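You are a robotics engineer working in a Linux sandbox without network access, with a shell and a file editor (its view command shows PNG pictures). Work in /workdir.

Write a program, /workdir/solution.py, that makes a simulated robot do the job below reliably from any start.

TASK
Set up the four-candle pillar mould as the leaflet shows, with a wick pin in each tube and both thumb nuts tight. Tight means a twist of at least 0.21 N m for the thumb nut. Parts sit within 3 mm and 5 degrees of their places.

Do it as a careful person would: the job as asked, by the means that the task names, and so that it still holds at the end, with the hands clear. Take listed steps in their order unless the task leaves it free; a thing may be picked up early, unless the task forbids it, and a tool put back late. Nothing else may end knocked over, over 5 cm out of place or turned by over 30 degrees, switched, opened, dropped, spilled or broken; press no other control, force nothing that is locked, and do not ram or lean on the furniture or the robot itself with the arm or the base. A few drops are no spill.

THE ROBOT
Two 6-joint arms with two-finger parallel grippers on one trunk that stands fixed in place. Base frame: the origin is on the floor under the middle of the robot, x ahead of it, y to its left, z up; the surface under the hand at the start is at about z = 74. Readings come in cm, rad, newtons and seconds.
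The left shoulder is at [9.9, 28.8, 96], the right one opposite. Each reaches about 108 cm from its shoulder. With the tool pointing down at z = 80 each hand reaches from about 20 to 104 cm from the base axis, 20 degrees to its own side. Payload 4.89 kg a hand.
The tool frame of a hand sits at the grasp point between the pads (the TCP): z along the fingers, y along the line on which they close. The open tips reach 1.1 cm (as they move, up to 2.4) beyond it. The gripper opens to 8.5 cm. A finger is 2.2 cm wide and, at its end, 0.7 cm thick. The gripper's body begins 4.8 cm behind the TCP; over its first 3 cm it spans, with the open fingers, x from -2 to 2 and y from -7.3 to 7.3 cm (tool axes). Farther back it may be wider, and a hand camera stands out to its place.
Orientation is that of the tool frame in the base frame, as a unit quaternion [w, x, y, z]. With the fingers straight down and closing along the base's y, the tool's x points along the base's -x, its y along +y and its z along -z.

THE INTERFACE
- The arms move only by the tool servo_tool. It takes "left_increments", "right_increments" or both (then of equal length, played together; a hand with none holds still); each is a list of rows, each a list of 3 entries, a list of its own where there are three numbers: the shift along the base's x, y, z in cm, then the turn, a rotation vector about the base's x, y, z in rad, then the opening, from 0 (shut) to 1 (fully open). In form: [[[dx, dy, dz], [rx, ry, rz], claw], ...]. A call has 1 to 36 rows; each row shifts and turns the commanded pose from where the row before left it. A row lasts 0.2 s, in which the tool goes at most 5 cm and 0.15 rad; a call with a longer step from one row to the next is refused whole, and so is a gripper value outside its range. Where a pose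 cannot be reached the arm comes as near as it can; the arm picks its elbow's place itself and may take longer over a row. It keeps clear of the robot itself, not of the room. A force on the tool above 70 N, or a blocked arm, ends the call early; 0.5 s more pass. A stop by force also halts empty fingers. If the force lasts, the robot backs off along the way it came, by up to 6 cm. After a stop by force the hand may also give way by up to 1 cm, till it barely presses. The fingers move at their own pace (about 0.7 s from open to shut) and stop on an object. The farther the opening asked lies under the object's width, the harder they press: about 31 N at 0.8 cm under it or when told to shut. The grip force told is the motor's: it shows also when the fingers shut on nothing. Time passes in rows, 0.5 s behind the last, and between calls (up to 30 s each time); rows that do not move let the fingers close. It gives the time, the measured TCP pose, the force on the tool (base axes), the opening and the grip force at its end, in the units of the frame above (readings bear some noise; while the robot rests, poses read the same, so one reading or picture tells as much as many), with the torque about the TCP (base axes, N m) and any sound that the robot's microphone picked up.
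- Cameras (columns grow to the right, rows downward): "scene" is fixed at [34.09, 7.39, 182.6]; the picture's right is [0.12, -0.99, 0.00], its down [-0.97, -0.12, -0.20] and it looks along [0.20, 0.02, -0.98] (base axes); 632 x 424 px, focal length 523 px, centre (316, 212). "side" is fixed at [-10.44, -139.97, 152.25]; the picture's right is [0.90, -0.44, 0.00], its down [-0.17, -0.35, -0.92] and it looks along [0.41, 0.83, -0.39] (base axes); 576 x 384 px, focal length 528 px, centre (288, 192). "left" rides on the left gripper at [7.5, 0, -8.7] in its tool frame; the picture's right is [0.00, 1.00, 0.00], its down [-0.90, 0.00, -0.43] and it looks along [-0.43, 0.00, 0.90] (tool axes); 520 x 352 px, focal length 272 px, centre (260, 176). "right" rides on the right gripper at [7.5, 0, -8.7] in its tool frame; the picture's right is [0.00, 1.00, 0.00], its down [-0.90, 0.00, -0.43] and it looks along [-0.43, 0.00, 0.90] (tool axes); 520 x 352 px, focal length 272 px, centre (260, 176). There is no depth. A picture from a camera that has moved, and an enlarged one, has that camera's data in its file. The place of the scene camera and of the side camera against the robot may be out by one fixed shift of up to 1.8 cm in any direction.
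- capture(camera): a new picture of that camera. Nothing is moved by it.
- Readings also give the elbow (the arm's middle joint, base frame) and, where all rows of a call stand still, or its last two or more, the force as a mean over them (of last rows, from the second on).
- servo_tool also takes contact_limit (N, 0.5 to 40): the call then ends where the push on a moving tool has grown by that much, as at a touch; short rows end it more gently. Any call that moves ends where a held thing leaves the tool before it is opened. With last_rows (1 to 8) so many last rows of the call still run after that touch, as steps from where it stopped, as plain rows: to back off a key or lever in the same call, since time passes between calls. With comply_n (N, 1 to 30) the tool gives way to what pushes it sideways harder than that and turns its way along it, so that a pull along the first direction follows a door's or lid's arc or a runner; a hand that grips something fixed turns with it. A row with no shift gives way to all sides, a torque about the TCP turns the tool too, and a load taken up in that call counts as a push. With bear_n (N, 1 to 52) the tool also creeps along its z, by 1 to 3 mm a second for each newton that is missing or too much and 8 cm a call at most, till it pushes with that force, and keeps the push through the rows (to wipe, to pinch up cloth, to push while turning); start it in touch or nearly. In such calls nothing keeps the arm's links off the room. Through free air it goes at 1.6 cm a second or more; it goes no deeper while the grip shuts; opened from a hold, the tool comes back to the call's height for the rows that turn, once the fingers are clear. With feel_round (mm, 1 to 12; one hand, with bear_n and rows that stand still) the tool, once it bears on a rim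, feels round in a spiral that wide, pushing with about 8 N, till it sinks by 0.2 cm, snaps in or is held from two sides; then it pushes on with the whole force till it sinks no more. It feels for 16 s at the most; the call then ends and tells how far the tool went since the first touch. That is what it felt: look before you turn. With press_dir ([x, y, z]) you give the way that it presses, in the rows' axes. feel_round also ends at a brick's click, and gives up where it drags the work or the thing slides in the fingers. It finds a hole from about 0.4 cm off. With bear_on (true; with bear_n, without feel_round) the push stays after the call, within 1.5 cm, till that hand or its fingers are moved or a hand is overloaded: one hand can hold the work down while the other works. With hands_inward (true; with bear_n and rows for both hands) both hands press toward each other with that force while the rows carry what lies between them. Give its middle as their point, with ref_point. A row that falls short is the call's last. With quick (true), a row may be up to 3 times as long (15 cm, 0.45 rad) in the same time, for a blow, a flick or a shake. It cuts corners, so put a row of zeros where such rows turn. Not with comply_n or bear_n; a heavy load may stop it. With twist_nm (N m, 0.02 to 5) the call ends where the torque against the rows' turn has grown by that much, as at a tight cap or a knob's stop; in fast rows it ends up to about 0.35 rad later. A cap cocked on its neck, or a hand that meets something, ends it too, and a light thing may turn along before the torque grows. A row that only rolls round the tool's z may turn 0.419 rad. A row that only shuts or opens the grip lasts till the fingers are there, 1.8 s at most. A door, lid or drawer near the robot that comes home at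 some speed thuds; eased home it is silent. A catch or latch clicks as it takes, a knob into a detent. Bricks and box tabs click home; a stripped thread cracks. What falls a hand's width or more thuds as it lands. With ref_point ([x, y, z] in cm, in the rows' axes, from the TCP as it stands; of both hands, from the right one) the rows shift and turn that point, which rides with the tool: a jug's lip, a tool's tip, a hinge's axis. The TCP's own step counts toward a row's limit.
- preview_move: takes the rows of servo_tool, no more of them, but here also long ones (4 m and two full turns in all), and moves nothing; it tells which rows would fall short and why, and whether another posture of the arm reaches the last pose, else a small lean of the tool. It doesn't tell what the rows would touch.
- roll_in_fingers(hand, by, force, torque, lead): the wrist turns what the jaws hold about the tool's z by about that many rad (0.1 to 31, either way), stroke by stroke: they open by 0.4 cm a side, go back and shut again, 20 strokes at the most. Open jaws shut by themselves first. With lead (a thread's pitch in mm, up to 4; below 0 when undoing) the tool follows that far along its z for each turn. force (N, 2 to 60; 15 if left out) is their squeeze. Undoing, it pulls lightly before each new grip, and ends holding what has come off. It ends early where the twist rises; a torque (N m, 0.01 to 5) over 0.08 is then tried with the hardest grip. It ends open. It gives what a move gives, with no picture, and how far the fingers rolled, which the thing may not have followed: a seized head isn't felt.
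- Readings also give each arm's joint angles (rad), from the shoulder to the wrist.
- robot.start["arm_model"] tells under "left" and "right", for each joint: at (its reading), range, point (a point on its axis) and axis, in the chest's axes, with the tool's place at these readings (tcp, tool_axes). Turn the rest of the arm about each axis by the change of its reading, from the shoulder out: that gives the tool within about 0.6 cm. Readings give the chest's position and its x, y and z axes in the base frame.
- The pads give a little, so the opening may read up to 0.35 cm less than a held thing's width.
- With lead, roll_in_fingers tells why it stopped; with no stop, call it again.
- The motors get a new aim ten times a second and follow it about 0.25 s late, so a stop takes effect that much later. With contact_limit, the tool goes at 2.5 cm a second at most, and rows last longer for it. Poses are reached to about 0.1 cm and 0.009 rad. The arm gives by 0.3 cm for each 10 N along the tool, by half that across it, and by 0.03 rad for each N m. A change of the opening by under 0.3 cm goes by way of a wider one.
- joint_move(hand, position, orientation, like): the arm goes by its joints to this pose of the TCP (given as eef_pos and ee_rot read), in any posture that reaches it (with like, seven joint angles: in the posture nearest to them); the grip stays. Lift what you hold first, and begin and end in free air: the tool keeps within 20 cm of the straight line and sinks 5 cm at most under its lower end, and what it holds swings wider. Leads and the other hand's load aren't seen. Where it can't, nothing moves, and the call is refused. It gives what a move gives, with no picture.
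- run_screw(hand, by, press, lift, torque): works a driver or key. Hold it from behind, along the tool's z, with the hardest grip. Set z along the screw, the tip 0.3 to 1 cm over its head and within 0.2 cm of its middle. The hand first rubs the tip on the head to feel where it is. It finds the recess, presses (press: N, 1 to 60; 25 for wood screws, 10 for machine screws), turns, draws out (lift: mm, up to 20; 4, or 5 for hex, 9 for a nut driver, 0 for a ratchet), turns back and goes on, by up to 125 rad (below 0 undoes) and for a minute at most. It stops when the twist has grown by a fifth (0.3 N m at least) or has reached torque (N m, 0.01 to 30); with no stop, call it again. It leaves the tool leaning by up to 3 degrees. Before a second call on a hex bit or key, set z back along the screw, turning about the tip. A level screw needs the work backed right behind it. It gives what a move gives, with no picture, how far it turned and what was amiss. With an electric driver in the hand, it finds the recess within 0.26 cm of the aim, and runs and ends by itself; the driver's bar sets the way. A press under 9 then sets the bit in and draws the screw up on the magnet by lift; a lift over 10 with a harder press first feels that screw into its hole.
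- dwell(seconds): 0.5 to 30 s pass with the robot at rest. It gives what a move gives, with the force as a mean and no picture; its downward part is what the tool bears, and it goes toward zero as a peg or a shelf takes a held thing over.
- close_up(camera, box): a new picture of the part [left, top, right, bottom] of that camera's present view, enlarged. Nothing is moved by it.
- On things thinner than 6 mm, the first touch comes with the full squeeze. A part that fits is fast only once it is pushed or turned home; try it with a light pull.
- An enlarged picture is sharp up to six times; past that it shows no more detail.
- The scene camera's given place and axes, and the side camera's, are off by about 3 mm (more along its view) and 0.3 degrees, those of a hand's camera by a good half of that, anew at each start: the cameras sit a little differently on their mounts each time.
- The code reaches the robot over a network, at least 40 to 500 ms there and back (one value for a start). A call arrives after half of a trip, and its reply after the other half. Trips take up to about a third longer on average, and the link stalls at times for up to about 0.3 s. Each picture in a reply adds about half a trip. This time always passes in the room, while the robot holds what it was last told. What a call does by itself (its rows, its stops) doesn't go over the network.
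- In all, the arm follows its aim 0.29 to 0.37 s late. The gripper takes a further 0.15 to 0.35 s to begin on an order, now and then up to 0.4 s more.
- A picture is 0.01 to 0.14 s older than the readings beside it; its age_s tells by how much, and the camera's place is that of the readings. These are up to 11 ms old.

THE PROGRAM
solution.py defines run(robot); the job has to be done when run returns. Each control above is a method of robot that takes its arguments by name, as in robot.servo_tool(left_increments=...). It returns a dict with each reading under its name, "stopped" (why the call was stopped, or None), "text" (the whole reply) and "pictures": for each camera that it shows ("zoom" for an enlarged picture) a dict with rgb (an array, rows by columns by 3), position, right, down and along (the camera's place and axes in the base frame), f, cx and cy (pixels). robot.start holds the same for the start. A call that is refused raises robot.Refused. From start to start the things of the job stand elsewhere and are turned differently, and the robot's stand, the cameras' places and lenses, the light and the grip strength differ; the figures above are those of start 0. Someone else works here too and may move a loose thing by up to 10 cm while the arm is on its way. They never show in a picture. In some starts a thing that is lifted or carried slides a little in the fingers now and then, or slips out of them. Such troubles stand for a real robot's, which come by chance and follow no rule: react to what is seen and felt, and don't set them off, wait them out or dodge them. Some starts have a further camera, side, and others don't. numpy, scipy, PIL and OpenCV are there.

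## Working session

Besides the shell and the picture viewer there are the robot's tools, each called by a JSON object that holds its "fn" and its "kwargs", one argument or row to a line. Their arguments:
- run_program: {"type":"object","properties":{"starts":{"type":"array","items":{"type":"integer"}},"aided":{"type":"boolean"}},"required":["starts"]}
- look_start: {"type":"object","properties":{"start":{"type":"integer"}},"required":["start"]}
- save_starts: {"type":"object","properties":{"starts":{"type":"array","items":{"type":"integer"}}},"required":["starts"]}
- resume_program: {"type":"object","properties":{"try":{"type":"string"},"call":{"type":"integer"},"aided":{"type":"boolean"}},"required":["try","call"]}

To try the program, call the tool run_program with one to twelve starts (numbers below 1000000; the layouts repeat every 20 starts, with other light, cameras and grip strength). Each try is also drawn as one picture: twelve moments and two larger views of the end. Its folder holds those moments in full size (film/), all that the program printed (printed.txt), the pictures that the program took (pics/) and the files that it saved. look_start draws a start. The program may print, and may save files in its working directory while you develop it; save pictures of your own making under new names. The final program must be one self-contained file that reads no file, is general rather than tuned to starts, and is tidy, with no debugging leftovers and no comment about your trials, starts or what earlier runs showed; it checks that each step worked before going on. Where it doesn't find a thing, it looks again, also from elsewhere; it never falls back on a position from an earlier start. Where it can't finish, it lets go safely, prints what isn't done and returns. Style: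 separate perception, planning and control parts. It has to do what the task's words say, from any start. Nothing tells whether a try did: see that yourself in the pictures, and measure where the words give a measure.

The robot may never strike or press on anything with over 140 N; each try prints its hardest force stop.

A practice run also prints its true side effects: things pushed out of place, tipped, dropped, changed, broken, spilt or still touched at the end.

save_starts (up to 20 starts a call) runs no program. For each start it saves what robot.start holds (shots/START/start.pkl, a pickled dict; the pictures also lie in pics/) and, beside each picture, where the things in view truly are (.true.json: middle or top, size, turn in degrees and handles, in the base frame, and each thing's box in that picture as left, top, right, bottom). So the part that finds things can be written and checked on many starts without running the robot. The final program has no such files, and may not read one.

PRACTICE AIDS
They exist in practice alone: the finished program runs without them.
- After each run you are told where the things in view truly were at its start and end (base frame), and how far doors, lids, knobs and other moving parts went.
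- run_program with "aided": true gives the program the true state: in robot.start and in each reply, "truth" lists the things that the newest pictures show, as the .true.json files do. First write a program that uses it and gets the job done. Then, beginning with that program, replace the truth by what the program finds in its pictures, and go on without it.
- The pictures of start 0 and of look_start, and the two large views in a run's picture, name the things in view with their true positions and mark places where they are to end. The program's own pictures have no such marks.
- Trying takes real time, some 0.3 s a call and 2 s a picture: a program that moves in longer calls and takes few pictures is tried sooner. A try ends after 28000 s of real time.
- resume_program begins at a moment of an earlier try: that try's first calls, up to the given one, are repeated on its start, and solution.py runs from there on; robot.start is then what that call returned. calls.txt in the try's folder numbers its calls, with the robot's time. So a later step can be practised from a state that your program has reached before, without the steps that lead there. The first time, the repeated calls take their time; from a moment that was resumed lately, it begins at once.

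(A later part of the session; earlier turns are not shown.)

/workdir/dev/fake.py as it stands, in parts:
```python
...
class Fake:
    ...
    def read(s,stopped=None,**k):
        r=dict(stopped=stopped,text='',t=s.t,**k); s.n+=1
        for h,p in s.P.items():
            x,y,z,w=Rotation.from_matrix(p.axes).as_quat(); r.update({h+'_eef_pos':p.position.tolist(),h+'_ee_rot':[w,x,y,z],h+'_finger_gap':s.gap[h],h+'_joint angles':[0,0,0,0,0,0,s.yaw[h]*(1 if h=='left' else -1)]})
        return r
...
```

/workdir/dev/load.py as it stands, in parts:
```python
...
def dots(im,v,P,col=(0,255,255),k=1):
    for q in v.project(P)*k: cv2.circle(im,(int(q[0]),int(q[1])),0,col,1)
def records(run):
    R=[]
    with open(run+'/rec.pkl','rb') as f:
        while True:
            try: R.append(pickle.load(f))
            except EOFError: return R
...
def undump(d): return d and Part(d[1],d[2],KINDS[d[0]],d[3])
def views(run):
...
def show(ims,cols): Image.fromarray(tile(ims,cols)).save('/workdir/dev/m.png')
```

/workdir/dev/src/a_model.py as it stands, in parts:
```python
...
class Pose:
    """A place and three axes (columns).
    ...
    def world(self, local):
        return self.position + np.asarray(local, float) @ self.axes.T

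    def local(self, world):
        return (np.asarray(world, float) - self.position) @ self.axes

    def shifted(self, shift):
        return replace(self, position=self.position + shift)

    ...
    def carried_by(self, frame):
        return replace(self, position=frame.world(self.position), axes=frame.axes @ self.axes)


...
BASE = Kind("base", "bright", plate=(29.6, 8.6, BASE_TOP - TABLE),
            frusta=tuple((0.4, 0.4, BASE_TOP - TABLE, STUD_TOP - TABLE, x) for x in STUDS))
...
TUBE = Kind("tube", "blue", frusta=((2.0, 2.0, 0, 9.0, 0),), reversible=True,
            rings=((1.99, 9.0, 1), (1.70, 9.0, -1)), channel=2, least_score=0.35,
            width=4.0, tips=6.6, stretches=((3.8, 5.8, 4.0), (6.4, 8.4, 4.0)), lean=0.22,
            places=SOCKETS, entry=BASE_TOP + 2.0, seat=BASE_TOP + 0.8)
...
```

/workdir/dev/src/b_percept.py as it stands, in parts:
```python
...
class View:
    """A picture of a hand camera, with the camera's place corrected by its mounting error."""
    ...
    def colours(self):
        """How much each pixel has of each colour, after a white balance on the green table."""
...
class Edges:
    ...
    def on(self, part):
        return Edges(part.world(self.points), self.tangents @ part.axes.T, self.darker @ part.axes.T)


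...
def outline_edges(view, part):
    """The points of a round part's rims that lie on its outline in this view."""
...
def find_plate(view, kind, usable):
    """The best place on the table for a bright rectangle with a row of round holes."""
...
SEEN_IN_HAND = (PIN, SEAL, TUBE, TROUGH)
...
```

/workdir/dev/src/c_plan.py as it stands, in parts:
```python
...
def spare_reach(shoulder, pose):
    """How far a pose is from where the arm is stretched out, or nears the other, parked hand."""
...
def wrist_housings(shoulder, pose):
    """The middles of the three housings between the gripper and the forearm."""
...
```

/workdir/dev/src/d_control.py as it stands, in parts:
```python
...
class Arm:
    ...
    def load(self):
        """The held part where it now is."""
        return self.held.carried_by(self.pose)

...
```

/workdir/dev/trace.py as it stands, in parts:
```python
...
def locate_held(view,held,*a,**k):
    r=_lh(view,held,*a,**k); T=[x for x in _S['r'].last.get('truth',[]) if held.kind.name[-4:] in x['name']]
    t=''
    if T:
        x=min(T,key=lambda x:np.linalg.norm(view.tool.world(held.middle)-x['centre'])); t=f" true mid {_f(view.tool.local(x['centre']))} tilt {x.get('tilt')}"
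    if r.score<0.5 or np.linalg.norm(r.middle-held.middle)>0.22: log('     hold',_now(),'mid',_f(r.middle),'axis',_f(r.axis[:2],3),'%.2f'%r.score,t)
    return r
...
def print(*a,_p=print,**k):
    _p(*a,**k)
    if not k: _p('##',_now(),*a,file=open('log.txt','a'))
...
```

View /workdir/runs/019_start3/film.png

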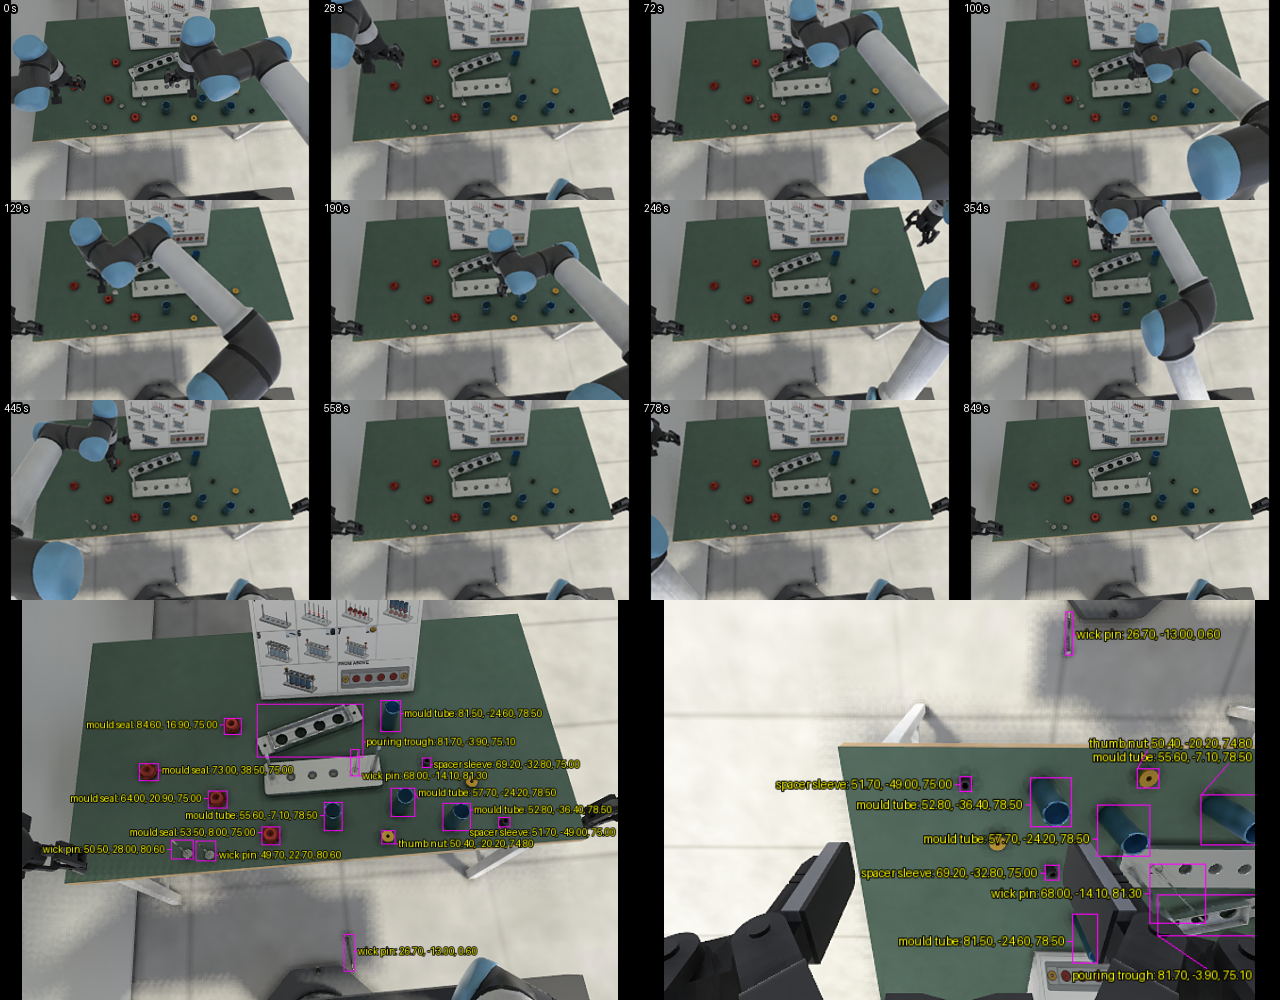

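```bash
cd /workdir/dev; cat load.py; cat fake.py; python3 - <<'E'
import json,glob,numpy as np,collections,pickle
from load import *
A=collections.defaultdict(list)
for s in range(20):
    T={}
    for f in glob.glob(f'../shots/{s}/pics/*.true.json'):
        for x in json.load(open(f))['things']: T[(x['name'],tuple(np.round(x.get('centre',x.get('top')),1)))]=x
    d=pickle.load(open(f'../shots/{s}/start.pkl','rb'))
    v=View(d['pictures']['right'],8.5); b=find_plate(v,BASE,v.open_view)
    for (n,c),x in T.items(): A[n].append(np.array(c)-b.position)
for n in A: print(n,len(A[n]),np.min(A[n],0).round(1),np.max(A[n],0).round(1))
E
```

```text
import glob,pickle,json,time
from PIL import Image
exec(''.join(open(f).read() for f in sorted(glob.glob('/workdir/dev/src/[a-e]_*.py'))))
from lib import tile
np.set_printoptions(suppress=True,linewidth=200,precision=3)
NAME={PIN:'wick pin',SEAL:'mould seal',TUBE:'mould tube',SPACER:'spacer sleeve',NUT:'thumb nut'}
def dots(im,v,P,col=(0,255,255),k=1):
    for q in v.project(P)*k: cv2.circle(im,(int(q[0]),int(q[1])),0,col,1)
def records(run):
    R=[]
    with open(run+'/rec.pkl','rb') as f:
        while True:
            try: R.append(pickle.load(f))
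            except EOFError: return R
def picture(call):
    p=dict(list(call['pics'].values())[0]); p['rgb']=cv2.imdecode(np.frombuffer(p['rgb'],np.uint8),1); return p
def truth(run):
    s=int(run.split('start')[-1])%20; T={}
    for f in glob.glob(f'/workdir/shots/{s}/pics/*.true.json'):
        for x in json.load(open(f))['things']: T[(x['name'],tuple(x['centre']))]=x
    return list(T.values())
KINDS={k.name:k for k in LEAFLET_ORDER+(BASE,)}
def undump(d): return d and Part(d[1],d[2],KINDS[d[0]],d[3])
def views(run):
    R=records(run); calls={r['n']:r for r in R if r['tag']=='call'}; V={}
    for r in R:
        if r['tag']=='view':
            v=V[r['n']]=View(picture(calls[r['n']]),r['gap'],r['mount']); v.rec=r; v.label=r['label']; v.truth=calls[r['n']]['reply'].get('truth',[])
            v.held=undump(r['held'])
            if r['base']:
                v.bench=Bench(undump(r['base'])); v.bench.home={(KINDS[k],p) for k,p in r['home']}; v.bench.loose=[undump(p) for p in r['loose']]
    return V
def crop(v,P,half=2.6,k=200,img=None):
    c=v.project(P); h=half*v.focal/v.depth(P); s=k/(2*h)
    return cv2.warpAffine(np.uint8(v.rgb if img is None else img),np.float32([[s,0,k/2-s*(c[0]-.5)],[0,s,k/2-s*(c[1]-.5)]]),(k,k),flags=cv2.INTER_CUBIC)
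def show(ims,cols): Image.fromarray(tile(ims,cols)).save('/workdir/dev/m.png')
# kinematic stand-in with truth-based perception: catches coding errors in the control flow
exec(open("load.py").read())
import sys,traceback
class Refused(Exception): pass
class Fake:
    Refused=Refused
    def __init__(s,layout,seed,slip):
        s.rng=np.random.default_rng(seed); s.slip=slip
        d=pickle.load(open(f'../shots/{layout}/start.pkl','rb')); s.t=0; s.n=0
        v=View(d['pictures']['right'],8.5); s.base=find_plate(v,BASE,v.open_view)
        if s.base.score<0.6: raise SystemExit('nobase')
        s.parts=[]
        for x in truth(f'start{layout}'):
            k=[k for k in LEAFLET_ORDER if k.name[-4:] in x['name']]
            if k and not any(p.kind is k[0] and flat_distance(p.position,x['centre'])<1 for p in s.parts): s.parts.append(Part.level(k[0],*x['centre'][:2],np.radians(x['yaw']),score=.9))
        for k in LEAFLET_ORDER:
            while sum(p.kind is k for p in s.parts)<len(k.places): s.parts.append(Part.level(k,s.base.position[0]+s.rng.uniform(-15,10),s.base.position[1]-s.rng.uniform(24,40),score=.9))
        s.P={h:Pose.of_tool(d[h+'_eef_pos']) for h in('left','right')}; s.yaw={h:0. for h in s.P}; s.gap={h:8.5 for h in s.P}; s.held=None; s.home=[]
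        s.start=dict(d,**s.read()); s.turned={}
    def read(s,stopped=None,**k):
        r=dict(stopped=stopped,text='',t=s.t,**k); s.n+=1
        for h,p in s.P.items():
            x,y,z,w=Rotation.from_matrix(p.axes).as_quat(); r.update({h+'_eef_pos':p.position.tolist(),h+'_ee_rot':[w,x,y,z],h+'_finger_gap':s.gap[h],h+'_joint angles':[0,0,0,0,0,0,s.yaw[h]*(1 if h=='left' else -1)]})
        return r
    def dwell(s,seconds): s.t+=seconds; return s.read()
    def preview_move(s,**k): assert len(list(k.values())[0])<=36; return {'every row is in reach':''}
    def land(s,p,wild=False):
        k=p.kind
        if k.reversible and p.axis[2]<0: p=p.flipped()
        if wild:
            a=s.rng.uniform(0,6.3); ax=[UP,-UP+[1e-4,0,0],np.array([np.cos(a),np.sin(a),-.07*(k is PIN)])][0 if k is TROUGH else s.rng.choice([0,2] if k in(PIN,TUBE,SPACER) else [0,1,2])]
            p=p.aimed(unit(ax),p.middle)
            for _ in range(99):
                q=p.shifted(np.r_[s.rng.normal(0,6,2),0]); O=np.vstack([o.surface() for o in s.parts+[s.base]])
                if cKDTree(O[:,:2]).query(q.surface()[:,:2])[0].min()>.6: break
            p=q
        elif p.slant<k.lean+.1: p=p.aimed(UP,p.position)
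        else: p=p.aimed(unit(p.axis*[1,1,0]+[0,0,-.07*(k is PIN)]) if p.slant<2.4 else -UP,p.middle)
        s.parts.append(p.shifted((TABLE-p.lowest)*UP))
    def servo_tool(s,contact_limit=None,feel_round=None,bear_n=None,ref_point=None,**k):
        (key,rows),=k.items(); h=key.split('_')[0]; json.dumps(rows); assert 1<=len(rows)<=36
        for sh,tu,op in rows:
            assert np.linalg.norm(sh)<=5 and np.linalg.norm(tu)<=.15 and 0<=op<=1,(sh,tu,op)
            p=s.P[h]; q=p.turned(np.array(tu),p.position).shifted(np.array(sh)); s.t+=.2
            s.yaw[h]+=wrapped(q.tool_angles[0]-p.tool_angles[0]); assert abs(s.yaw[h])<3.5
            if s.held and s.held[0]==h:
                L=s.held[1].carried_by(q); l=s.base.local(L.position); on=abs(l[1])<.5 and min(abs(l[0]-x) for x in L.kind.places)<.5
                floor=(88.6 if L.kind is NUT else L.kind.seat) if on else TABLE
                if contact_limit and sh[2]<0 and min(L.lowest,tip_height(q,3))<floor-.1: return s.read('touch')
                if contact_limit and sh[2]>0 and L.kind is NUT and on and L.lowest<89 and s.yaw[h]<-1: return s.read('touch')
                assert min(L.lowest,tip_height(q,3))>floor-.3
                if np.linalg.norm(sh)>2 and s.rng.random()<s.slip:
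                    s.held=None; s.gap[h]=0; s.land(L,True); return s.read('the held thing left the tool')
                if op*8.5>s.gap[h]+.2:
                    s.held=None
                    if on: s.home.append(replace(L,position=np.r_[L.position[:2],L.kind.seat]))
                    else: print('   set down',L.kind.name,'slant %.0f'%np.degrees(L.slant),np.degrees(q.tool_angles).round(),'h %.1f'%(L.lowest-TABLE)); s.land(L)
            s.P[h]=q
            if not(s.held and s.held[0]==h):
                s.gap[h]=op*8.5
                if op==0 and s.held:
                    c=s.held[1].carried_by(s.P[s.held[0]]); print('   handover',c.kind.name,q.local(c.waist),np.degrees(q.tool_angles).round(),np.degrees(s.P[s.held[0]].tool_angles).round()); s.held=(h,c.relative_to(q)); s.gap[h]=2*c.kind.radius
                elif op==0:
                    for c in s.parts:
                        l=q.local([c.at(z) for z in np.linspace(0,c.kind.height,40)])
                        if ((abs(l[:,0])<1.1)&(abs(l[:,1])<1)&(l[:,2]<2.4)&(l[:,2]>0)).any():
                            s.parts.remove(c); s.held=(h,c.relative_to(q)); s.gap[h]=c.kind.width; break
        return s.read()
    def roll_in_fingers(s,hand,by,torque,lead):
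        json.dumps([by,torque,lead]); assert .1<=abs(by)<=31
        if s.held: L=s.held[1].carried_by(s.P[hand]); s.home.append(replace(L,position=np.r_[L.position[:2],NUT.seat])); s.held=None
        key=int(s.P[hand].position[1]>s.base.position[1]); a=s.turned.get(key,0); d=min(by,18,35.1-a); s.turned[key]=a+d; s.gap[hand]=4.4; s.t+=3*abs(d)
        print('   roll',key,round(by,1),torque,round(d,1))
        return s.read('the twist at the wrist rose to the torque asked for' if a+d>35 else None,**{'fingers rolled':d})
class V:
    def __init__(s,arm): s.tool=arm.pose
def take_in(b,v):
    near=lambda p:flat_distance(p.position,v.tool.position)<25
    b.loose=[p for p in b.loose if p.stray or not near(p) or any(flat_distance(p.position,q.position)<1 for q in F.parts)]
    seen=[replace(p,stray=False) for p in F.parts if p.stands_on_table and near(p)]
    for p in seen: b.note(p)
    return seen
def survey(j):
    j.bench=Bench(F.base); j.bench.loose=list(F.parts[:-1]); j.focus=F.base.position; j.park(j.arms['left'])
Arm.look=lambda a:V(a); Bench.take_in=take_in; Bench.follow_base=lambda *a:True; Job.survey=survey
sits_home=lambda v,p:any(q.kind is p.kind and flat_distance(q.position,p.position)<.3 for q in F.home)
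locate_held=lambda v,h,s:replace(h,score=.9)
find_stray=lambda vs,k,known,c:next((replace(p,stray=True) for p in F.parts if p.kind is k and flat_distance(p.middle,c)<22 and not any(flat_distance(p.middle,q.middle)<1 for q in known)),None)
for a in sys.argv[2:]:
    t=time.time()
    try: F=Fake(int(a),int(a),float(sys.argv[1]))
    except SystemExit: continue
    try: run(F)
    except Exception: traceback.print_exc()
    print('== layout',a,'home',len(F.home),'calls',F.n,'t %.0f'%F.t,'real %.0f'%(time.time()-t),flush=True)
wick pin 80 [-18.8   5.2   6.6] [ 0.4 39.   6.6]
mould seal 80 [-20. -10.   1.] [20.9 48.6  1. ]
mould tube 80 [-18.4 -47.7   4.5] [24.2  9.   4.5]
pouring trough 20 [10.1 -9.8  1.1] [17.  21.   1.1]
spacer sleeve 40 [-17.4 -45.6   1. ] [22.3 16.3  1. ]
thumb nut 20 [-19.6 -40.2   0.8] [14.5  9.3  0.8]
```

```bash
cd /workdir/dev; python3 - <<'E'
from load import *
for run in ('019_start3','019_start0'):
    R=[r for r in records('../runs/'+run) if r['tag']=='call']
    st=pickle.load(open(f'../shots/{run[-1]}/start.pkl','rb'))
    sh=np.add(st["chest position"], st["arm_model"]['left']["point"][0]); print(sh)
    k=0
    for r in R:
        t=r['reply']
        if 'leant' in t.get('text',''):
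            w,x,y,z=t['left_ee_rot']; p=Pose(np.array(t['left_eef_pos']),Rotation.from_quat([x,y,z,w]).as_matrix())
            print(r['n'],p.position,np.degrees(p.tool_angles).round(),'elbow',t['left_elbow'],'hous',wrist_housings(sh,p)[2].round(1), (t['stopped'] or '')[:90]); k+=1
            if k>6: break
E
sed -n 1,200p ../runs/019_start24/log.txt | cut -c1-250 | sed -n '95,200p'
```

```text
[ 6.01 42.01 96.  ]
203 [72.45 51.4  96.54] [-52. -12.  -0.] elbow [22.12, 48.22, 134.91] hous [ 55.2  62.9 119.8] stopped in row 24 (left hand): the arm was blocked; the commanded pose is now the measured
204 [ 67.    -5.96 102.4 ] [0. 0. 0.] elbow [29.75, 28.45, 128.61] hous [ 64.2   9.9 126.6] 
210 [75.02 51.31 96.42] [-35. -11.   0.] elbow [23.45, 48.69, 134.25] hous [ 57.1  62.  119. ] stopped in row 22 (left hand): the arm was blocked (forearm on something outside); the com
217 [77.51 51.09 96.49] [-34. -11.   0.] elbow [25.45, 48.72, 132.96] hous [ 59.7  61.9 119.1] stopped in row 22 (left hand): the arm was blocked (forearm on something outside); the com
224 [79.96 50.84 96.3 ] [-34. -11.  -0.] elbow [27.56, 49.2, 131.81] hous [ 62.4  62.  118.9] stopped in row 22 (left hand): the arm was blocked (forearm on something outside); the com
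231 [82.5  52.12 96.53] [-28. -11.   0.] elbow [29.38, 49.98, 130.63] hous [ 64.6  62.9 118.9] stopped in row 21 (left hand): the arm was blocked (forearm on something outside); the com
232 [ 66.99  -5.86 102.24] [-0. -0. -0.] elbow [30.05, 28.45, 128.56] hous [ 64.2  10.1 126.4] 
[ 6.   42.   96.01]
718 [67.68 63.09 96.54] [-86. -11.   0.] elbow [21.55, 51.45, 134.42] hous [ 52.   72.7 121.3] stopped in row 29 (left hand): the arm was blocked; the commanded pose is now the measured
     stray [415 959.6] ('[82.36 -21.67 76.00]', '[-0.21 -0.98 0.00]', '0.95', ' true [82.3, -21.7, 76.0] tilt 90')
   round [415 959.6] tube [82.4 -21.7 76.0] {'closer': True}
     stray [421 959.6] ('[82.32 -21.67 76.12]', '[-0.24 -0.97 -0.03]', '0.93', ' true [82.3, -21.7, 76.0] tilt 90')
[423 1011.5] TAKE tube right [82.3 -21.7 76.1] 0.93 stray ang [76 -30] room 1.86 gap 6.4  true [82.3, -21.7, 76.0] tilt 90
     got gap 3.97 N 29.2 held [-6.60 -0.00 4.94] [0.88 0.00 -0.47]
   [432 t=1042.4] servo_tool None ['right hand out of reach, approached as far as the arm can: row 23 (row 23: joint 3 at its end (1 is at the shoulder); short by 0.4 cm and 0.105 rad)']
## [432 1042.4] Trying again: the right arm fell short.
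   [433 t=1043.7] servo_tool None ['right hand out of reach, approached as far as the arm can: row 2 (row 2: joint 3 at its end (1 is at the shoulder); short by 1.1 cm and 0.0 rad)']
## [433 1043.7] Trying again: the right arm fell short.
   [434 t=1044.8] servo_tool None ['right hand out of reach, approached as far as the arm can: row 1 (row 1: joint 3 at its end (1 is at the shoulder); short by 0.7 cm and 0.0 rad)']
## [434 1044.8] Trying again: the right arm fell short.
     touch [440 1064.4] tcp [84.13 -29.11 82.21] goal z 81.44 foot [-22.11 -11.12 74.02] F [0.0, 0.9, 0.6] (0.15, 3)
     release ang [-90 60] slant 2 low 73.95
     SETDOWN [444 1064.4] [84.1 -28.0 78.5]  true [84.2, -27.9, 78.5] tilt 0
[446 1064.4] TAKE tube right [84.3 -27.9 78.5] 0.88  ang [0 0] room 2.00 gap 5.8  true [84.2, -27.9, 78.5] tilt 0
     got gap 3.96 N 29.9 held [-0.03 0.00 8.91] [0.00 -0.00 -1.00]
     base [453 1064.4] True [0.10 0.04] 0.0038 0.86
     base [456 1064.4] True [-0.08 0.01] -0.0021 1.00
     touch [462 1113.2] tcp [73.07 2.23 86.37] goal z 85.81 foot [8.26 0.01 77.46] F [-1.4, -1.0, -0.9] (0.15, 3)
     hold [466 1113.2] mid [-0.06 0.00 4.50] axis [0.022 -0.000] 0.48  true mid [-0.00 -0.03 4.44] tilt 0
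     base [466 1113.2] True [-0.03 0.06] -0.0020 1.00
     base [469 1113.2] True [0.05 -0.08] 0.0015 1.00
     touch [473 1139.1] tcp [73.14 2.14 85.41] goal z 85.01 foot [8.08 -0.00 76.50] F [-1.2, -0.6, -0.3] (0.15, 3)
     IN [473 1139.1] 8.1 foot [8.08 -0.00 76.50]
     inspect True [73.1 2.1 80.9]  true [73.1, 2.1, 81.0] tilt 0
   [478 t=1150.6] servo_tool None ['right hand out of reach, approached as far as the arm can: row 13 (row 13: joint 3 at its end (1 is at the shoulder); short by 0.6 cm and 0.052 rad)']
## [478 1150.6] Trying again: the right arm fell short.
   [479 t=1151.6] servo_tool None ['right hand out of reach, approached as far as the arm can: row 1 (row 1: joint 3 at its end (1 is at the shoulder); short by 0.4 cm and 0.017 rad)']
## [479 1151.6] Trying again: the right arm fell short.
   [480 t=1152.6] servo_tool None ['right hand out of reach, approached as far as the arm can: row 1 (row 1: joint 3 at its end (1 is at the shoulder); short by 0.3 cm and 0.017 rad)']
## [480 1152.6] Trying again: the right arm fell short.
   [481 t=1153.6] servo_tool None ['right hand out of reach, approached as far as the arm can: row 1 (row 1: joint 3 at its end (1 is at the shoulder); short by 0.5 cm and 0.035 rad)']
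## [481 1153.6] Trying again: the right arm fell short.
   [482 t=1154.7] servo_tool None ['right hand out of reach, approached as far as the arm can: row 1 (row 1: joint 3 at its end (1 is at the shoulder); short by 0.6 cm and 0.035 rad)']
## [482 1154.7] Trying again: the right arm fell short.
   [483 t=1155.7] servo_tool None ['right hand out of reach, approached as far as the arm can: row 1 (row 1: joint 3 at its end (1 is at the shoulder); short by 0.5 cm and 0.017 rad)']
## [483 1155.7] Trying again: the right arm fell short.
   [484 t=1156.7] servo_tool None ['right hand out of reach, approached as far as the arm can: row 1 (row 1: joint 3 at its end (1 is at the shoulder); short by 0.5 cm and 0.017 rad)']
## [484 1156.7] Trying again: the right arm fell short.
   [485 t=1157.7] servo_tool None ['right hand out of reach, approached as far as the arm can: row 1 (row 1: joint 3 at its end (1 is at the shoulder); short by 0.6 cm and 0.017 rad)']
## [485 1157.7] Trying again: the right arm fell short.
   [486 t=1158.8] servo_tool None ['right hand out of reach, approached as far as the arm can: row 1 (row 1: joint 3 at its end (1 is at the shoulder); short by 0.4 cm and 0.017 rad)']
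## [486 1158.8] Trying again: the right arm fell short.
   [487 t=1159.8] servo_tool None ['right hand out of reach, approached as far as the arm can: row 1 (row 1: joint 3 at its end (1 is at the shoulder); short by 0.4 cm and 0.017 rad)']
## [487 1159.8] Trying again: the right arm fell short.
   [488 t=1160.8] servo_tool None ['right hand out of reach, approached as far as the arm can: row 1 (row 1: joint 3 at its end (1 is at the shoulder); short by 0.5 cm and 0.017 rad)']
## [488 1160.8] Trying again: the right arm fell short.
   [489 t=1161.8] servo_tool None ['right hand out of reach, approached as far as the arm can: row 1 (row 1: joint 3 at its end (1 is at the shoulder); short by 0.5 cm and 0.017 rad)']
## [489 1161.8] Trying again: the right arm fell short.
   [490 t=1162.9] servo_tool None ['right hand out of reach, approached as far as the arm can: row 1 (row 1: joint 3 at its end (1 is at the shoulder); short by 0.6 cm and 0.017 rad)']
## [490 1162.9] Trying again: the right arm fell short.
   [491 t=1163.9] servo_tool None ['right hand out of reach, approached as far as the arm can: row 1 (row 1: joint 3 at its end (1 is at the shoulder); short by 0.6 cm and 0.017 rad)']
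## [491 1163.9] Trying again: the right arm fell short.
   [492 t=1164.9] servo_tool None ['right hand out of reach, approached as far as the arm can: row 1 (row 1: joint 3 at its end (1 is at the shoulder); short by 0.5 cm and 0.017 rad)']
## [492 1164.9] Trying again: the right arm fell short.
## [492 1164.9] Stopping: too many steps went wrong. Not done: 1 x pouring trough, 2 x spacer sleeve, 2 x thumb nut, tightening the thumb nuts.
END [493 1169.7] real 2204
```

```bash
cd /workdir/dev; python3 - <<'E'
from load import *
rows=[]
for run in sorted(glob.glob('../runs/01[3-9]_*')):
    try: R=[r for r in records(run) if r['tag']=='call']
    except Exception as e: continue
    st=pickle.load(open(f'../shots/{int(run.split("start")[1])%20}/start.pkl','rb'))
    for r in R:
        t=r['reply']
        for h in('left','right'):
            if h+'_ee_rot' not in t: continue
            sh=np.add(st["chest position"], st["arm_model"][h]["point"][0])
            w,x,y,z=t[h+'_ee_rot']; p=Pose(np.array(t[h+'_eef_pos']),Rotation.from_quat([x,y,z,w]).as_matrix())
            j=t[h+'_joint angles']; sp=spare_reach(sh,p)
            if h+' hand out of reach' in t['text'] or abs(j[3])<0.45:
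                rows.append((abs(j[3]),run[8:],r['n'],h,p.position.round(1),np.degrees(p.tool_angles).round(),'spare %.2f'%sp,h+' hand out of reach' in t['text']))
rows.sort(key=lambda r:r[0])
last=None
for r in rows:
    k=(r[1],tuple(r[4].round(0)))
    if k!=last and (r[0]<0.33): print(*r)
    last=k
print(st['arm_model']['right'])
E
```

```text
0.019 014_start4 264 right [87.  -3.2 93.6] [-84.   0.   0.] spare 1.98 True
0.019 018_start26 265 left [79.3  6.7 97. ] [166. -20.  21.] spare 2.32 False
0.019 018_start26 271 left [77.6  7.4 96.8] [166. -25.  22.] spare 2.36 False
0.019 018_start3 238 right [ 74.  -41.4  97.6] [44. -0. 66.] spare 2.45 True
0.019 019_start24 481 right [87.4 -3.6 93.6] [-87.   0.   0.] spare 1.98 True
0.019 019_start24 482 right [87.5 -3.7 93.6] [-87.   0.   1.] spare 1.99 True
0.021 018_start26 264 left [79.4  6.8 97. ] [167. -21.  21.] spare 2.31 False
0.021 019_start24 433 right [ 82.8 -27.5  98.4] [-33.  29.   0.] spare 2.26 True
0.021 019_start24 434 right [ 82.8 -27.4  99. ] [-33.  29.   1.] spare 2.25 True
0.021 019_start24 435 right [ 82.6 -27.6  99.4] [-33.  29.   1.] spare 2.27 False
0.021 019_start24 479 right [87.2 -3.5 93.6] [-85.   0.   0.] spare 2.02 True
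0.023 019_start24 478 right [87.1 -3.4 93.7] [-84.   0.   0.] spare 2.03 True
0.026 019_start24 452 right [82.1  2.  99.6] [-90.   0.   0.] spare 1.99 False
0.028 014_start4 271 right [87.8 -3.6 91.7] [-89.   0.   0.] spare 2.00 True
0.03 018_start26 257 left [78.2  6.4 96.9] [165. -22.  19.] spare 2.26 False
0.031 018_start3 237 right [ 74.3 -41.4  96.3] [44. -0. 66.] spare 2.36 False
0.031 019_start24 489 right [87.6 -3.8 93.5] [-89.   0.   1.] spare 2.04 True
0.035 018_start3 236 right [ 74.3 -41.4  96.3] [44. -0. 66.] spare 2.37 True
0.044 019_start24 432 right [ 83.  -27.6  97.5] [-33.  29.   0.] spare 2.25 True
0.047 018_start26 251 left [77.8  4.6 97.4] [163. -20.  17.] spare 2.29 False
0.075 014_start4 266 right [87.2 -3.5 93.6] [-86.   0.   0.] spare 2.01 True
0.106 015_start3 103 right [ 58.   16.7 103.4] [60. 16. -0.] spare 2.08 True
0.112 018_start24 224 left [79.9  3.2 87.7] [156. -18.  27.] spare 2.44 False
0.133 018_start24 251 right [77.3 -4.4 93.7] [-45.  53.   0.] spare 2.98 False
0.134 018_start24 216 right [75.4 -1.9 93.7] [-23.  29.  -2.] spare 2.45 False
0.147 018_start24 225 left [79.8  3.  87.9] [156. -17.  27.] spare 2.57 False
0.15 018_start24 250 right [77.2 -4.4 93.7] [-45.  53.   0.] spare 3.06 False
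0.15 018_start26 243 left [76.3  3.3 97.8] [162. -20.  15.] spare 2.50 False
0.159 018_start24 245 right [77.2 -4.6 93.6] [-45.  53.  -0.] spare 3.08 False
0.18 018_start24 217 right [75.5 -1.9 93.7] [-22.  28.  -2.] spare 2.57 False
0.195 018_start26 241 left [76.3  3.5 97.4] [161. -19.  12.] spare 2.57 False
0.199 018_start26 244 left [76.6  3.2 97.6] [161. -18.  15.] spare 2.68 False
0.204 018_start26 239 left [76.4  3.5 97.4] [161. -19.  12.] spare 2.64 False
0.23 018_start24 217 left [80.3  3.2 87.9] [156. -16.  27.] spare 2.79 False
0.279 013_start8 108 left [ 83.6  14.  103.9] [ 0.  6. -0.] spare 2.84 False
0.29 018_start26 232 left [76.2  3.1 97.6] [161. -18.  11.] spare 2.95 False
0.293 015_start3 99 right [ 61.9  19.6 103.8] [ 0.  6. -0.] spare 2.96 False
0.295 019_start3 188 right [ 86.6 -66.4  96.6] [115. -11.   0.] spare 2.97 False
0.298 013_start8 17 left [ 73.3 -15.  101.5] [80.  9.  0.] spare 2.99 False
0.302 018_start24 187 left [81.1  3.2 91. ] [153. -10.  28.] spare 3.29 False
0.307 019_start24 21 left [ 73.1  -7.  101.6] [-80.   9.  -0.] spare 2.88 False
0.312 019_start3 169 left [86.1 16.6 96.7] [114. -11.   0.] spare 2.91 False
0.314 019_start3 257 left [91.7 44.4 96.6] [115. -11.  -0.] spare 2.92 False
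0.316 018_start24 180 left [80.9  3.2 91.4] [154. -10.  29.] spare 3.62 False
0.318 019_start3 278 left [91.7 45.9 96.5] [114. -12.   0.] spare 2.93 False
0.323 013_start8 15 left [ 67.1  -7.8 111.8] [-0.  6. -0.] spare 3.14 False
0.323 014_start4 21 left [ 73.1  -6.9 101.4] [-80.   9.  -0.] spare 2.95 False
0.323 015_start4 21 left [ 73.2  -6.8 101.4] [-80.   9.   0.] spare 2.93 False
0.323 018_start24 21 left [ 73.   -6.9 101.6] [-80.   8.  -0.] spare 2.96 False
0.326 018_start26 233 left [76.   2.9 97.5] [160. -17.  11.] spare 3.28 False
{'at': [0.30055, 0.14643, 0.0, 1.5769, 1.72439, 1.5701, 0.30107], 'range': [[-2.96706, 2.96706], [-1.65806, 1.95477], [0.0, 0.0], [0.03491, 2.86234], [-1.15192, 4.76475], [-2.96706, 2.96706], [-3.05433, 3.05433]], 'point': [[6.0, -42.0, 0.0], [1.92, -28.82, 0.0], [1.92, -28.82, 0.0], [11.72, -39.5, 42.04], [48.73, -28.03, 36.09], [44.97, -15.9, 36.09], [54.53, -12.93, 26.1]], 'axis': [[0.0, 0.0, 1.0], [-0.296, 0.9552, 0.0], [0.0, 0.0, 0.0], [-0.296, 0.9552, 0.0], [0.296, -0.9552, 0.0], [-0.9552, -0.296, -0.001], [0.0007, 0.001, -1.0]], 'slides': [False, False, False, False, False, False, False], 'tcp': [54.54, -12.91, 11.89], 'tool_axes': [[-1.0, 0.0005, -0.0007], [0.0005, 1.0, 0.001], [0.0007, 0.001, -1.0]]}
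```

```bash
cd /workdir/dev; python3 - <<'E'
from load import *
for run in sorted(glob.glob('../runs/01[89]_*')):
    V=views(run)
    for n,v in V.items():
        if v.held and v.truth:
            k=v.held.kind
            T=[x for x in v.truth if k.name[-4:] in x['name']]
            if not T: continue
            x=min(T,key=lambda x:np.linalg.norm(v.tool.world(v.held.middle)-x['centre']))
            d=v.tool.local(x['centre'])-v.held.middle
            if np.linalg.norm(d)>0.3 and np.linalg.norm(d)<4 or (x.get('tilt',0)>2 and v.held.slant>3.1 and np.linalg.norm(d)<4): print(run[8:],n,v.label,k.name,d.round(2),x.get('tilt'))
E
grep -n -B2 -A22 "won't go home" ../runs/019_start26/log.txt | cut -c1-200 | head -5;  grep -n "touch\|hold\|home" ../runs/019_start26/log.txt | sed -n '8,50p' | cut -c1-200
```

```text
018_start0 307 pick seal [0.32 0.02 0.02] 0
018_start3 366 pick tube [-0.12 -0.01  0.02] 180
019_start0 314 pick wick pin [ 0.3  -0.    0.04] 0
019_start26 262 insert tube [-0.1   0.08  0.53] 0
019_start26 265 insert tube [-0.09  0.07  0.53] 0
019_start26 272 insert tube [-0.09  0.04  0.53] 1
019_start26 275 insert tube [-0.13  0.09  0.51] 0
019_start26 282 insert tube [-0.13  0.06  0.57] 0
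019_start26 285 insert tube [-0.09  0.01  0.56] 1
019_start26 292 insert tube [-0.09  0.06  0.55] 1
019_start26 295 insert tube [-0.15  0.05  0.58] 0
69-     hold [292 713.6] mid [-0.06 0.01 4.39] axis [0.003 -0.000] 0.21  true mid [-0.17 0.06 4.94] tilt 1
70-     touch [297 735.9] tcp [67.94 2.14 86.61] goal z 85.79 foot [8.04 0.04 77.72] F [0.5, 0.8, -1.3] (0.15, 3)
71:## [298 738.0] Trying again: the tube won't go home.
72-     touch [305 760.3] tcp [52.93 -2.10 83.43] goal z 82.10 foot [3.83 14.92 74.54] F [0.6, -0.4, -0.8] (0.15, 3)
73-     release ang [0 -0] slant 0 low 74.53
62:     hold [262 617.6] mid [-0.08 0.00 4.39] axis [0.004 -0.000] 0.21  true mid [-0.18 0.08 4.92] tilt 0
63:     touch [268 664.2] tcp [67.88 2.14 86.64] goal z 85.79 foot [8.07 0.06 77.75] F [0.0, 0.5, -0.4] (0.15, 3)
64:     hold [272 664.2] mid [-0.06 0.01 4.39] axis [0.003 -0.000] 0.21  true mid [-0.18 0.04 4.92] tilt 1
65:     touch [277 687.6] tcp [67.92 2.19 85.94] goal z 85.79 foot [8.05 0.06 77.05] F [0.7, 0.6, 1.2] (0.15, 3)
66:     touch [278 690.1] tcp [67.92 2.20 85.94] goal z 84.99 foot [8.03 0.06 77.05] F [0.3, -0.2, 1.0] (0.12, 12)
67:     hold [282 690.1] mid [-0.05 0.00 4.39] axis [0.002 -0.000] 0.21  true mid [-0.21 0.06 4.96] tilt 0
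68:     touch [288 713.6] tcp [68.04 2.22 86.66] goal z 85.79 foot [8.13 -0.09 77.77] F [-0.6, 0.2, -0.6] (0.15, 3)
69:     hold [292 713.6] mid [-0.06 0.01 4.39] axis [0.003 -0.000] 0.21  true mid [-0.17 0.06 4.94] tilt 1
70:     touch [297 735.9] tcp [67.94 2.14 86.61] goal z 85.79 foot [8.04 0.04 77.72] F [0.5, 0.8, -1.3] (0.15, 3)
71:## [298 738.0] Trying again: the tube won't go home.
72:     touch [305 760.3] tcp [52.93 -2.10 83.43] goal z 82.10 foot [3.83 14.92 74.54] F [0.6, -0.4, -0.8] (0.15, 3)
77:     touch [325 806.3] tcp [68.04 2.37 86.11] goal z 85.87 foot [8.12 -0.03 77.14] F [0.3, -0.6, -1.5] (0.15, 3)
82:     touch [346 853.9] tcp [67.98 -5.87 91.56] goal z 91.11 foot [0.08 0.01 88.80] F [-0.7, -0.4, -2.0] (0.15, 3)
83:   [347 t=862.8] servo_tool stopped in row 2 (right hand): it sank and bears again, or is held fro ['the right tool went since the first touch: [-0.02, -0.11, 0.01]']
89:     touch [365 906.9] tcp [68.05 -18.75 90.09] goal z 89.53 foot [-12.82 -0.03 87.18] F [-0.6, 0.2, -0.5] (0.3, 3)
90:   [366 t=913.4] servo_tool stopped in row 2 (right hand): it sank and bears again, or is held fro ['the right tool went since the first touch: [-0.1, -0.07, 0.01]']
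98:     touch [386 960.9] tcp [68.00 6.86 90.18] goal z 89.62 foot [12.80 -0.02 87.18] F [0.4, -0.8, 0.0] (0.3, 3)
99:   [387 t=966.7] servo_tool stopped in row 2 (right hand): it sank and bears again, or is held fro ['the right tool went since the first touch: [-0.06, -0.12, 0.01]']
105:     touch [405 1010.4] tcp [67.99 -18.76 91.51] goal z 91.15 foot [-12.80 -0.01 88.71] F [0.2, 0.0, -0.8] (0.15, 3)
107:     touch [407 1018.1] tcp [68.00 -18.85 91.32] goal z 91.82 foot [-12.85 -0.04 88.52] F [-0.1, -0.7, -0.3] (0.1, 3)
114:     touch [424 1159.6] tcp [68.00 6.96 91.70] goal z 91.13 foot [12.88 -0.05 88.92] F [1.0, -1.6, -0.5] (0.15, 3)
115:   [425 t=1166.3] servo_tool stopped in row 2 (right hand): it sank and bears again, or is held fro ['the right tool went since the first touch: [0.04, -0.14, -0.28]']
118:     touch [427 1173.9] tcp [68.02 6.75 91.31] goal z 91.81 foot [12.74 -0.06 88.53] F [-0.3, -0.2, -0.7] (0.1, 3)
```

```bash
cd /workdir/dev; cat > t3.py <<'E'
from load import *
D=[]
for run in sorted(glob.glob('../runs/01[89]_*')):
    V=views(run)
    for n,v in V.items():
        if v.held and v.truth and v.held.kind in SEEN_IN_HAND and v.label in('insert','pick') and v.held.slant>3:
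            k=v.held.kind
            T=[x for x in v.truth if k.name[-4:] in x['name']]
            if not T: continue
            x=min(T,key=lambda x:np.linalg.norm(v.tool.world(v.held.middle)-x['centre']))
            t=v.tool.local(x['centre'])
            if np.linalg.norm(t-v.held.middle)<2: D.append((run[8:],n,v,t))
pickle.dump([(a,n,{k:x for k,x in v.__dict__.items() if k not in('held','bench','tool')},(v.tool.position,v.tool.axes),(v.held.kind.name,v.held.position,v.held.axes,0),t) for a,n,v,t in D],open('/tmp/held.pkl','wb'))
print(len(D))
E
python3 t3.py; cat > t4.py <<'E'
from load import *
D=[]
for a,n,d,tool,h,t in pickle.load(open('/tmp/held.pkl','rb')):
    v=View.__new__(View); v.__dict__.update(d); v.tool=Pose(*tool); v.held=undump(h); D.append((a,n,v,t))
if __name__=='__main__':
  for k in SEEN_IN_HAND:
    for slide in (0.05,0.3):
        E=np.array([np.r_[(r:=locate_held(v,v.held,slide)).middle-t,r.score] for a,n,v,t in D if v.held.kind is k])
        print(k.name,slide,len(E),'mean',E.mean(0),'sd',E.std(0),'max',abs(E[:,:3]).max(0),'score pct',np.percentile(E[:,3],[0,10,50]))
  for a,n,v,t in D:
    if a=='start26' and 260<n<297: r=locate_held(v,v.held,0.3); print(n,r.middle-t,r.score)
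E
python3 t4.py
```

```text
188
wick pin 0.05 73 mean [-0.077 -0.003 -0.02   0.877] sd [0.103 0.048 0.059 0.103] max [0.243 0.116 0.2  ] score pct [0.583 0.713 0.917]
wick pin 0.3 73 mean [-0.08  -0.003 -0.003  0.885] sd [0.103 0.048 0.177 0.094] max [0.255 0.116 0.414] score pct [0.625 0.733 0.917]
seal 0.05 47 mean [-0.122 -0.007  0.122  0.712] sd [0.078 0.054 0.05  0.101] max [0.314 0.112 0.265] score pct [0.449 0.56  0.714]
seal 0.3 47 mean [-0.183 -0.007  0.224  0.798] sd [0.071 0.054 0.099 0.067] max [0.341 0.112 0.512] score pct [0.532 0.731 0.8  ]
tube 0.05 65 mean [-0.039 -0.045 -0.011  0.438] sd [0.096 0.07  0.204 0.202] max [0.246 0.165 0.581] score pct [0.    0.129 0.525]
tube 0.3 65 mean [-0.179 -0.04   0.21   0.527] sd [0.102 0.068 0.126 0.152] max [0.373 0.155 0.528] score pct [0.    0.305 0.571]
pouring trough 0.05 3 mean [ 0.066 -0.008 -0.028  0.822] sd [0.012 0.028 0.018 0.022] max [0.083 0.046 0.044] score pct [0.795 0.801 0.825]
pouring trough 0.3 3 mean [ 0.067 -0.007 -0.03   0.817] sd [0.014 0.028 0.02  0.023] max [0.086 0.046 0.051] score pct [0.795 0.797 0.807]
```

```bash
cd /workdir/dev; cat > tmp.py <<'E'
exec(open('t4.py').read().split("if __name__")[0])
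ims=[]
L=[(locate_held(v,v.held,0.05),a,n,v,t) for a,n,v,t in D if v.held.kind is TUBE]
print([(a,n,round(r.score,2)) for r,a,n,v,t in L])
L.sort(key=lambda x:x[0].score)
for r,a,n,v,t in [L[i] for i in (0,2,4,6,8,12,16,22,40,60)]:
    p=v.held.shifted(t-v.held.middle).carried_by(v.tool); e=outline_edges(v,p).on(p)
    im=cv2.resize(np.uint8(v.rgb),None,fx=2,fy=2); dots(im,v,e.points,k=2)
    c=cv2.resize(np.uint8(np.dstack([255*v.colours['blue']]*3)),None,fx=2,fy=2); dots(c,v,e.points,(255,0,0),k=2)
    im=np.hstack([im[270:620,380:660],c[270:620,380:660]]); cv2.putText(im,f'{a} {n} {r.score:.2f}',(4,14),0,.5,(255,255,0)); ims.append(im)
show(ims,3)
E
python3 tmp.py
```

```text
[('018_start0', 259, 0.56), ('018_start0', 467, 0.7), ('018_start3', 268, 0.67), ('018_start3', 366, 0.6), ('019_start0', 209, 0.65), ('019_start0', 224, 0.68), ('019_start0', 239, 0.65), ('019_start0', 547, 0.68), ('019_start0', 550, 0.53), ('019_start0', 553, 0.33), ('019_start0', 566, 0.44), ('019_start24', 223, 0.56), ('019_start24', 226, 0.56), ('019_start24', 229, 0.34), ('019_start24', 239, 0.56), ('019_start24', 242, 0.21), ('019_start24', 248, 0.56), ('019_start24', 251, 0.29), ('019_start24', 259, 0.54), ('019_start24', 262, 0.21), ('019_start24', 282, 0.51), ('019_start24', 285, 0.54), ('019_start24', 288, 0.29), ('019_start24', 302, 0.61), ('019_start24', 305, 0.56), ('019_start24', 308, 0.33), ('019_start24', 317, 0.56), ('019_start24', 320, 0.35), ('019_start24', 328, 0.54), ('019_start24', 331, 0.33), ('019_start24', 337, 0.56), ('019_start24', 340, 0.33), ('019_start24', 361, 0.52), ('019_start24', 364, 0.55), ('019_start24', 367, 0.34), ('019_start24', 380, 0.67), ('019_start24', 383, 0.45), ('019_start24', 386, 0.14), ('019_start24', 404, 0.5), ('019_start24', 450, 0.57), ('019_start24',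 453, 0.5), ('019_start24', 456, 0.12), ('019_start24', 466, 0.48), ('019_start24', 469, 0.0), ('019_start26', 201, 0.64), ('019_start26', 204, 0.6), ('019_start26', 207, 0.54), ('019_start26', 220, 0.67), ('019_start26', 223, 0.6), ('019_start26', 226, 0.45), ('019_start26', 239, 0.64), ('019_start26', 242, 0.6), ('019_start26', 245, 0.31), ('019_start26', 259, 0.64), ('019_start26', 262, 0.21), ('019_start26', 265, 0.0), ('019_start26', 272, 0.21), ('019_start26', 275, 0.0), ('019_start26', 282, 0.21), ('019_start26', 285, 0.0), ('019_start26', 292, 0.21), ('019_start26', 295, 0.0), ('019_start26', 315, 0.6), ('019_start26', 318, 0.62), ('019_start26', 321, 0.1)]
```

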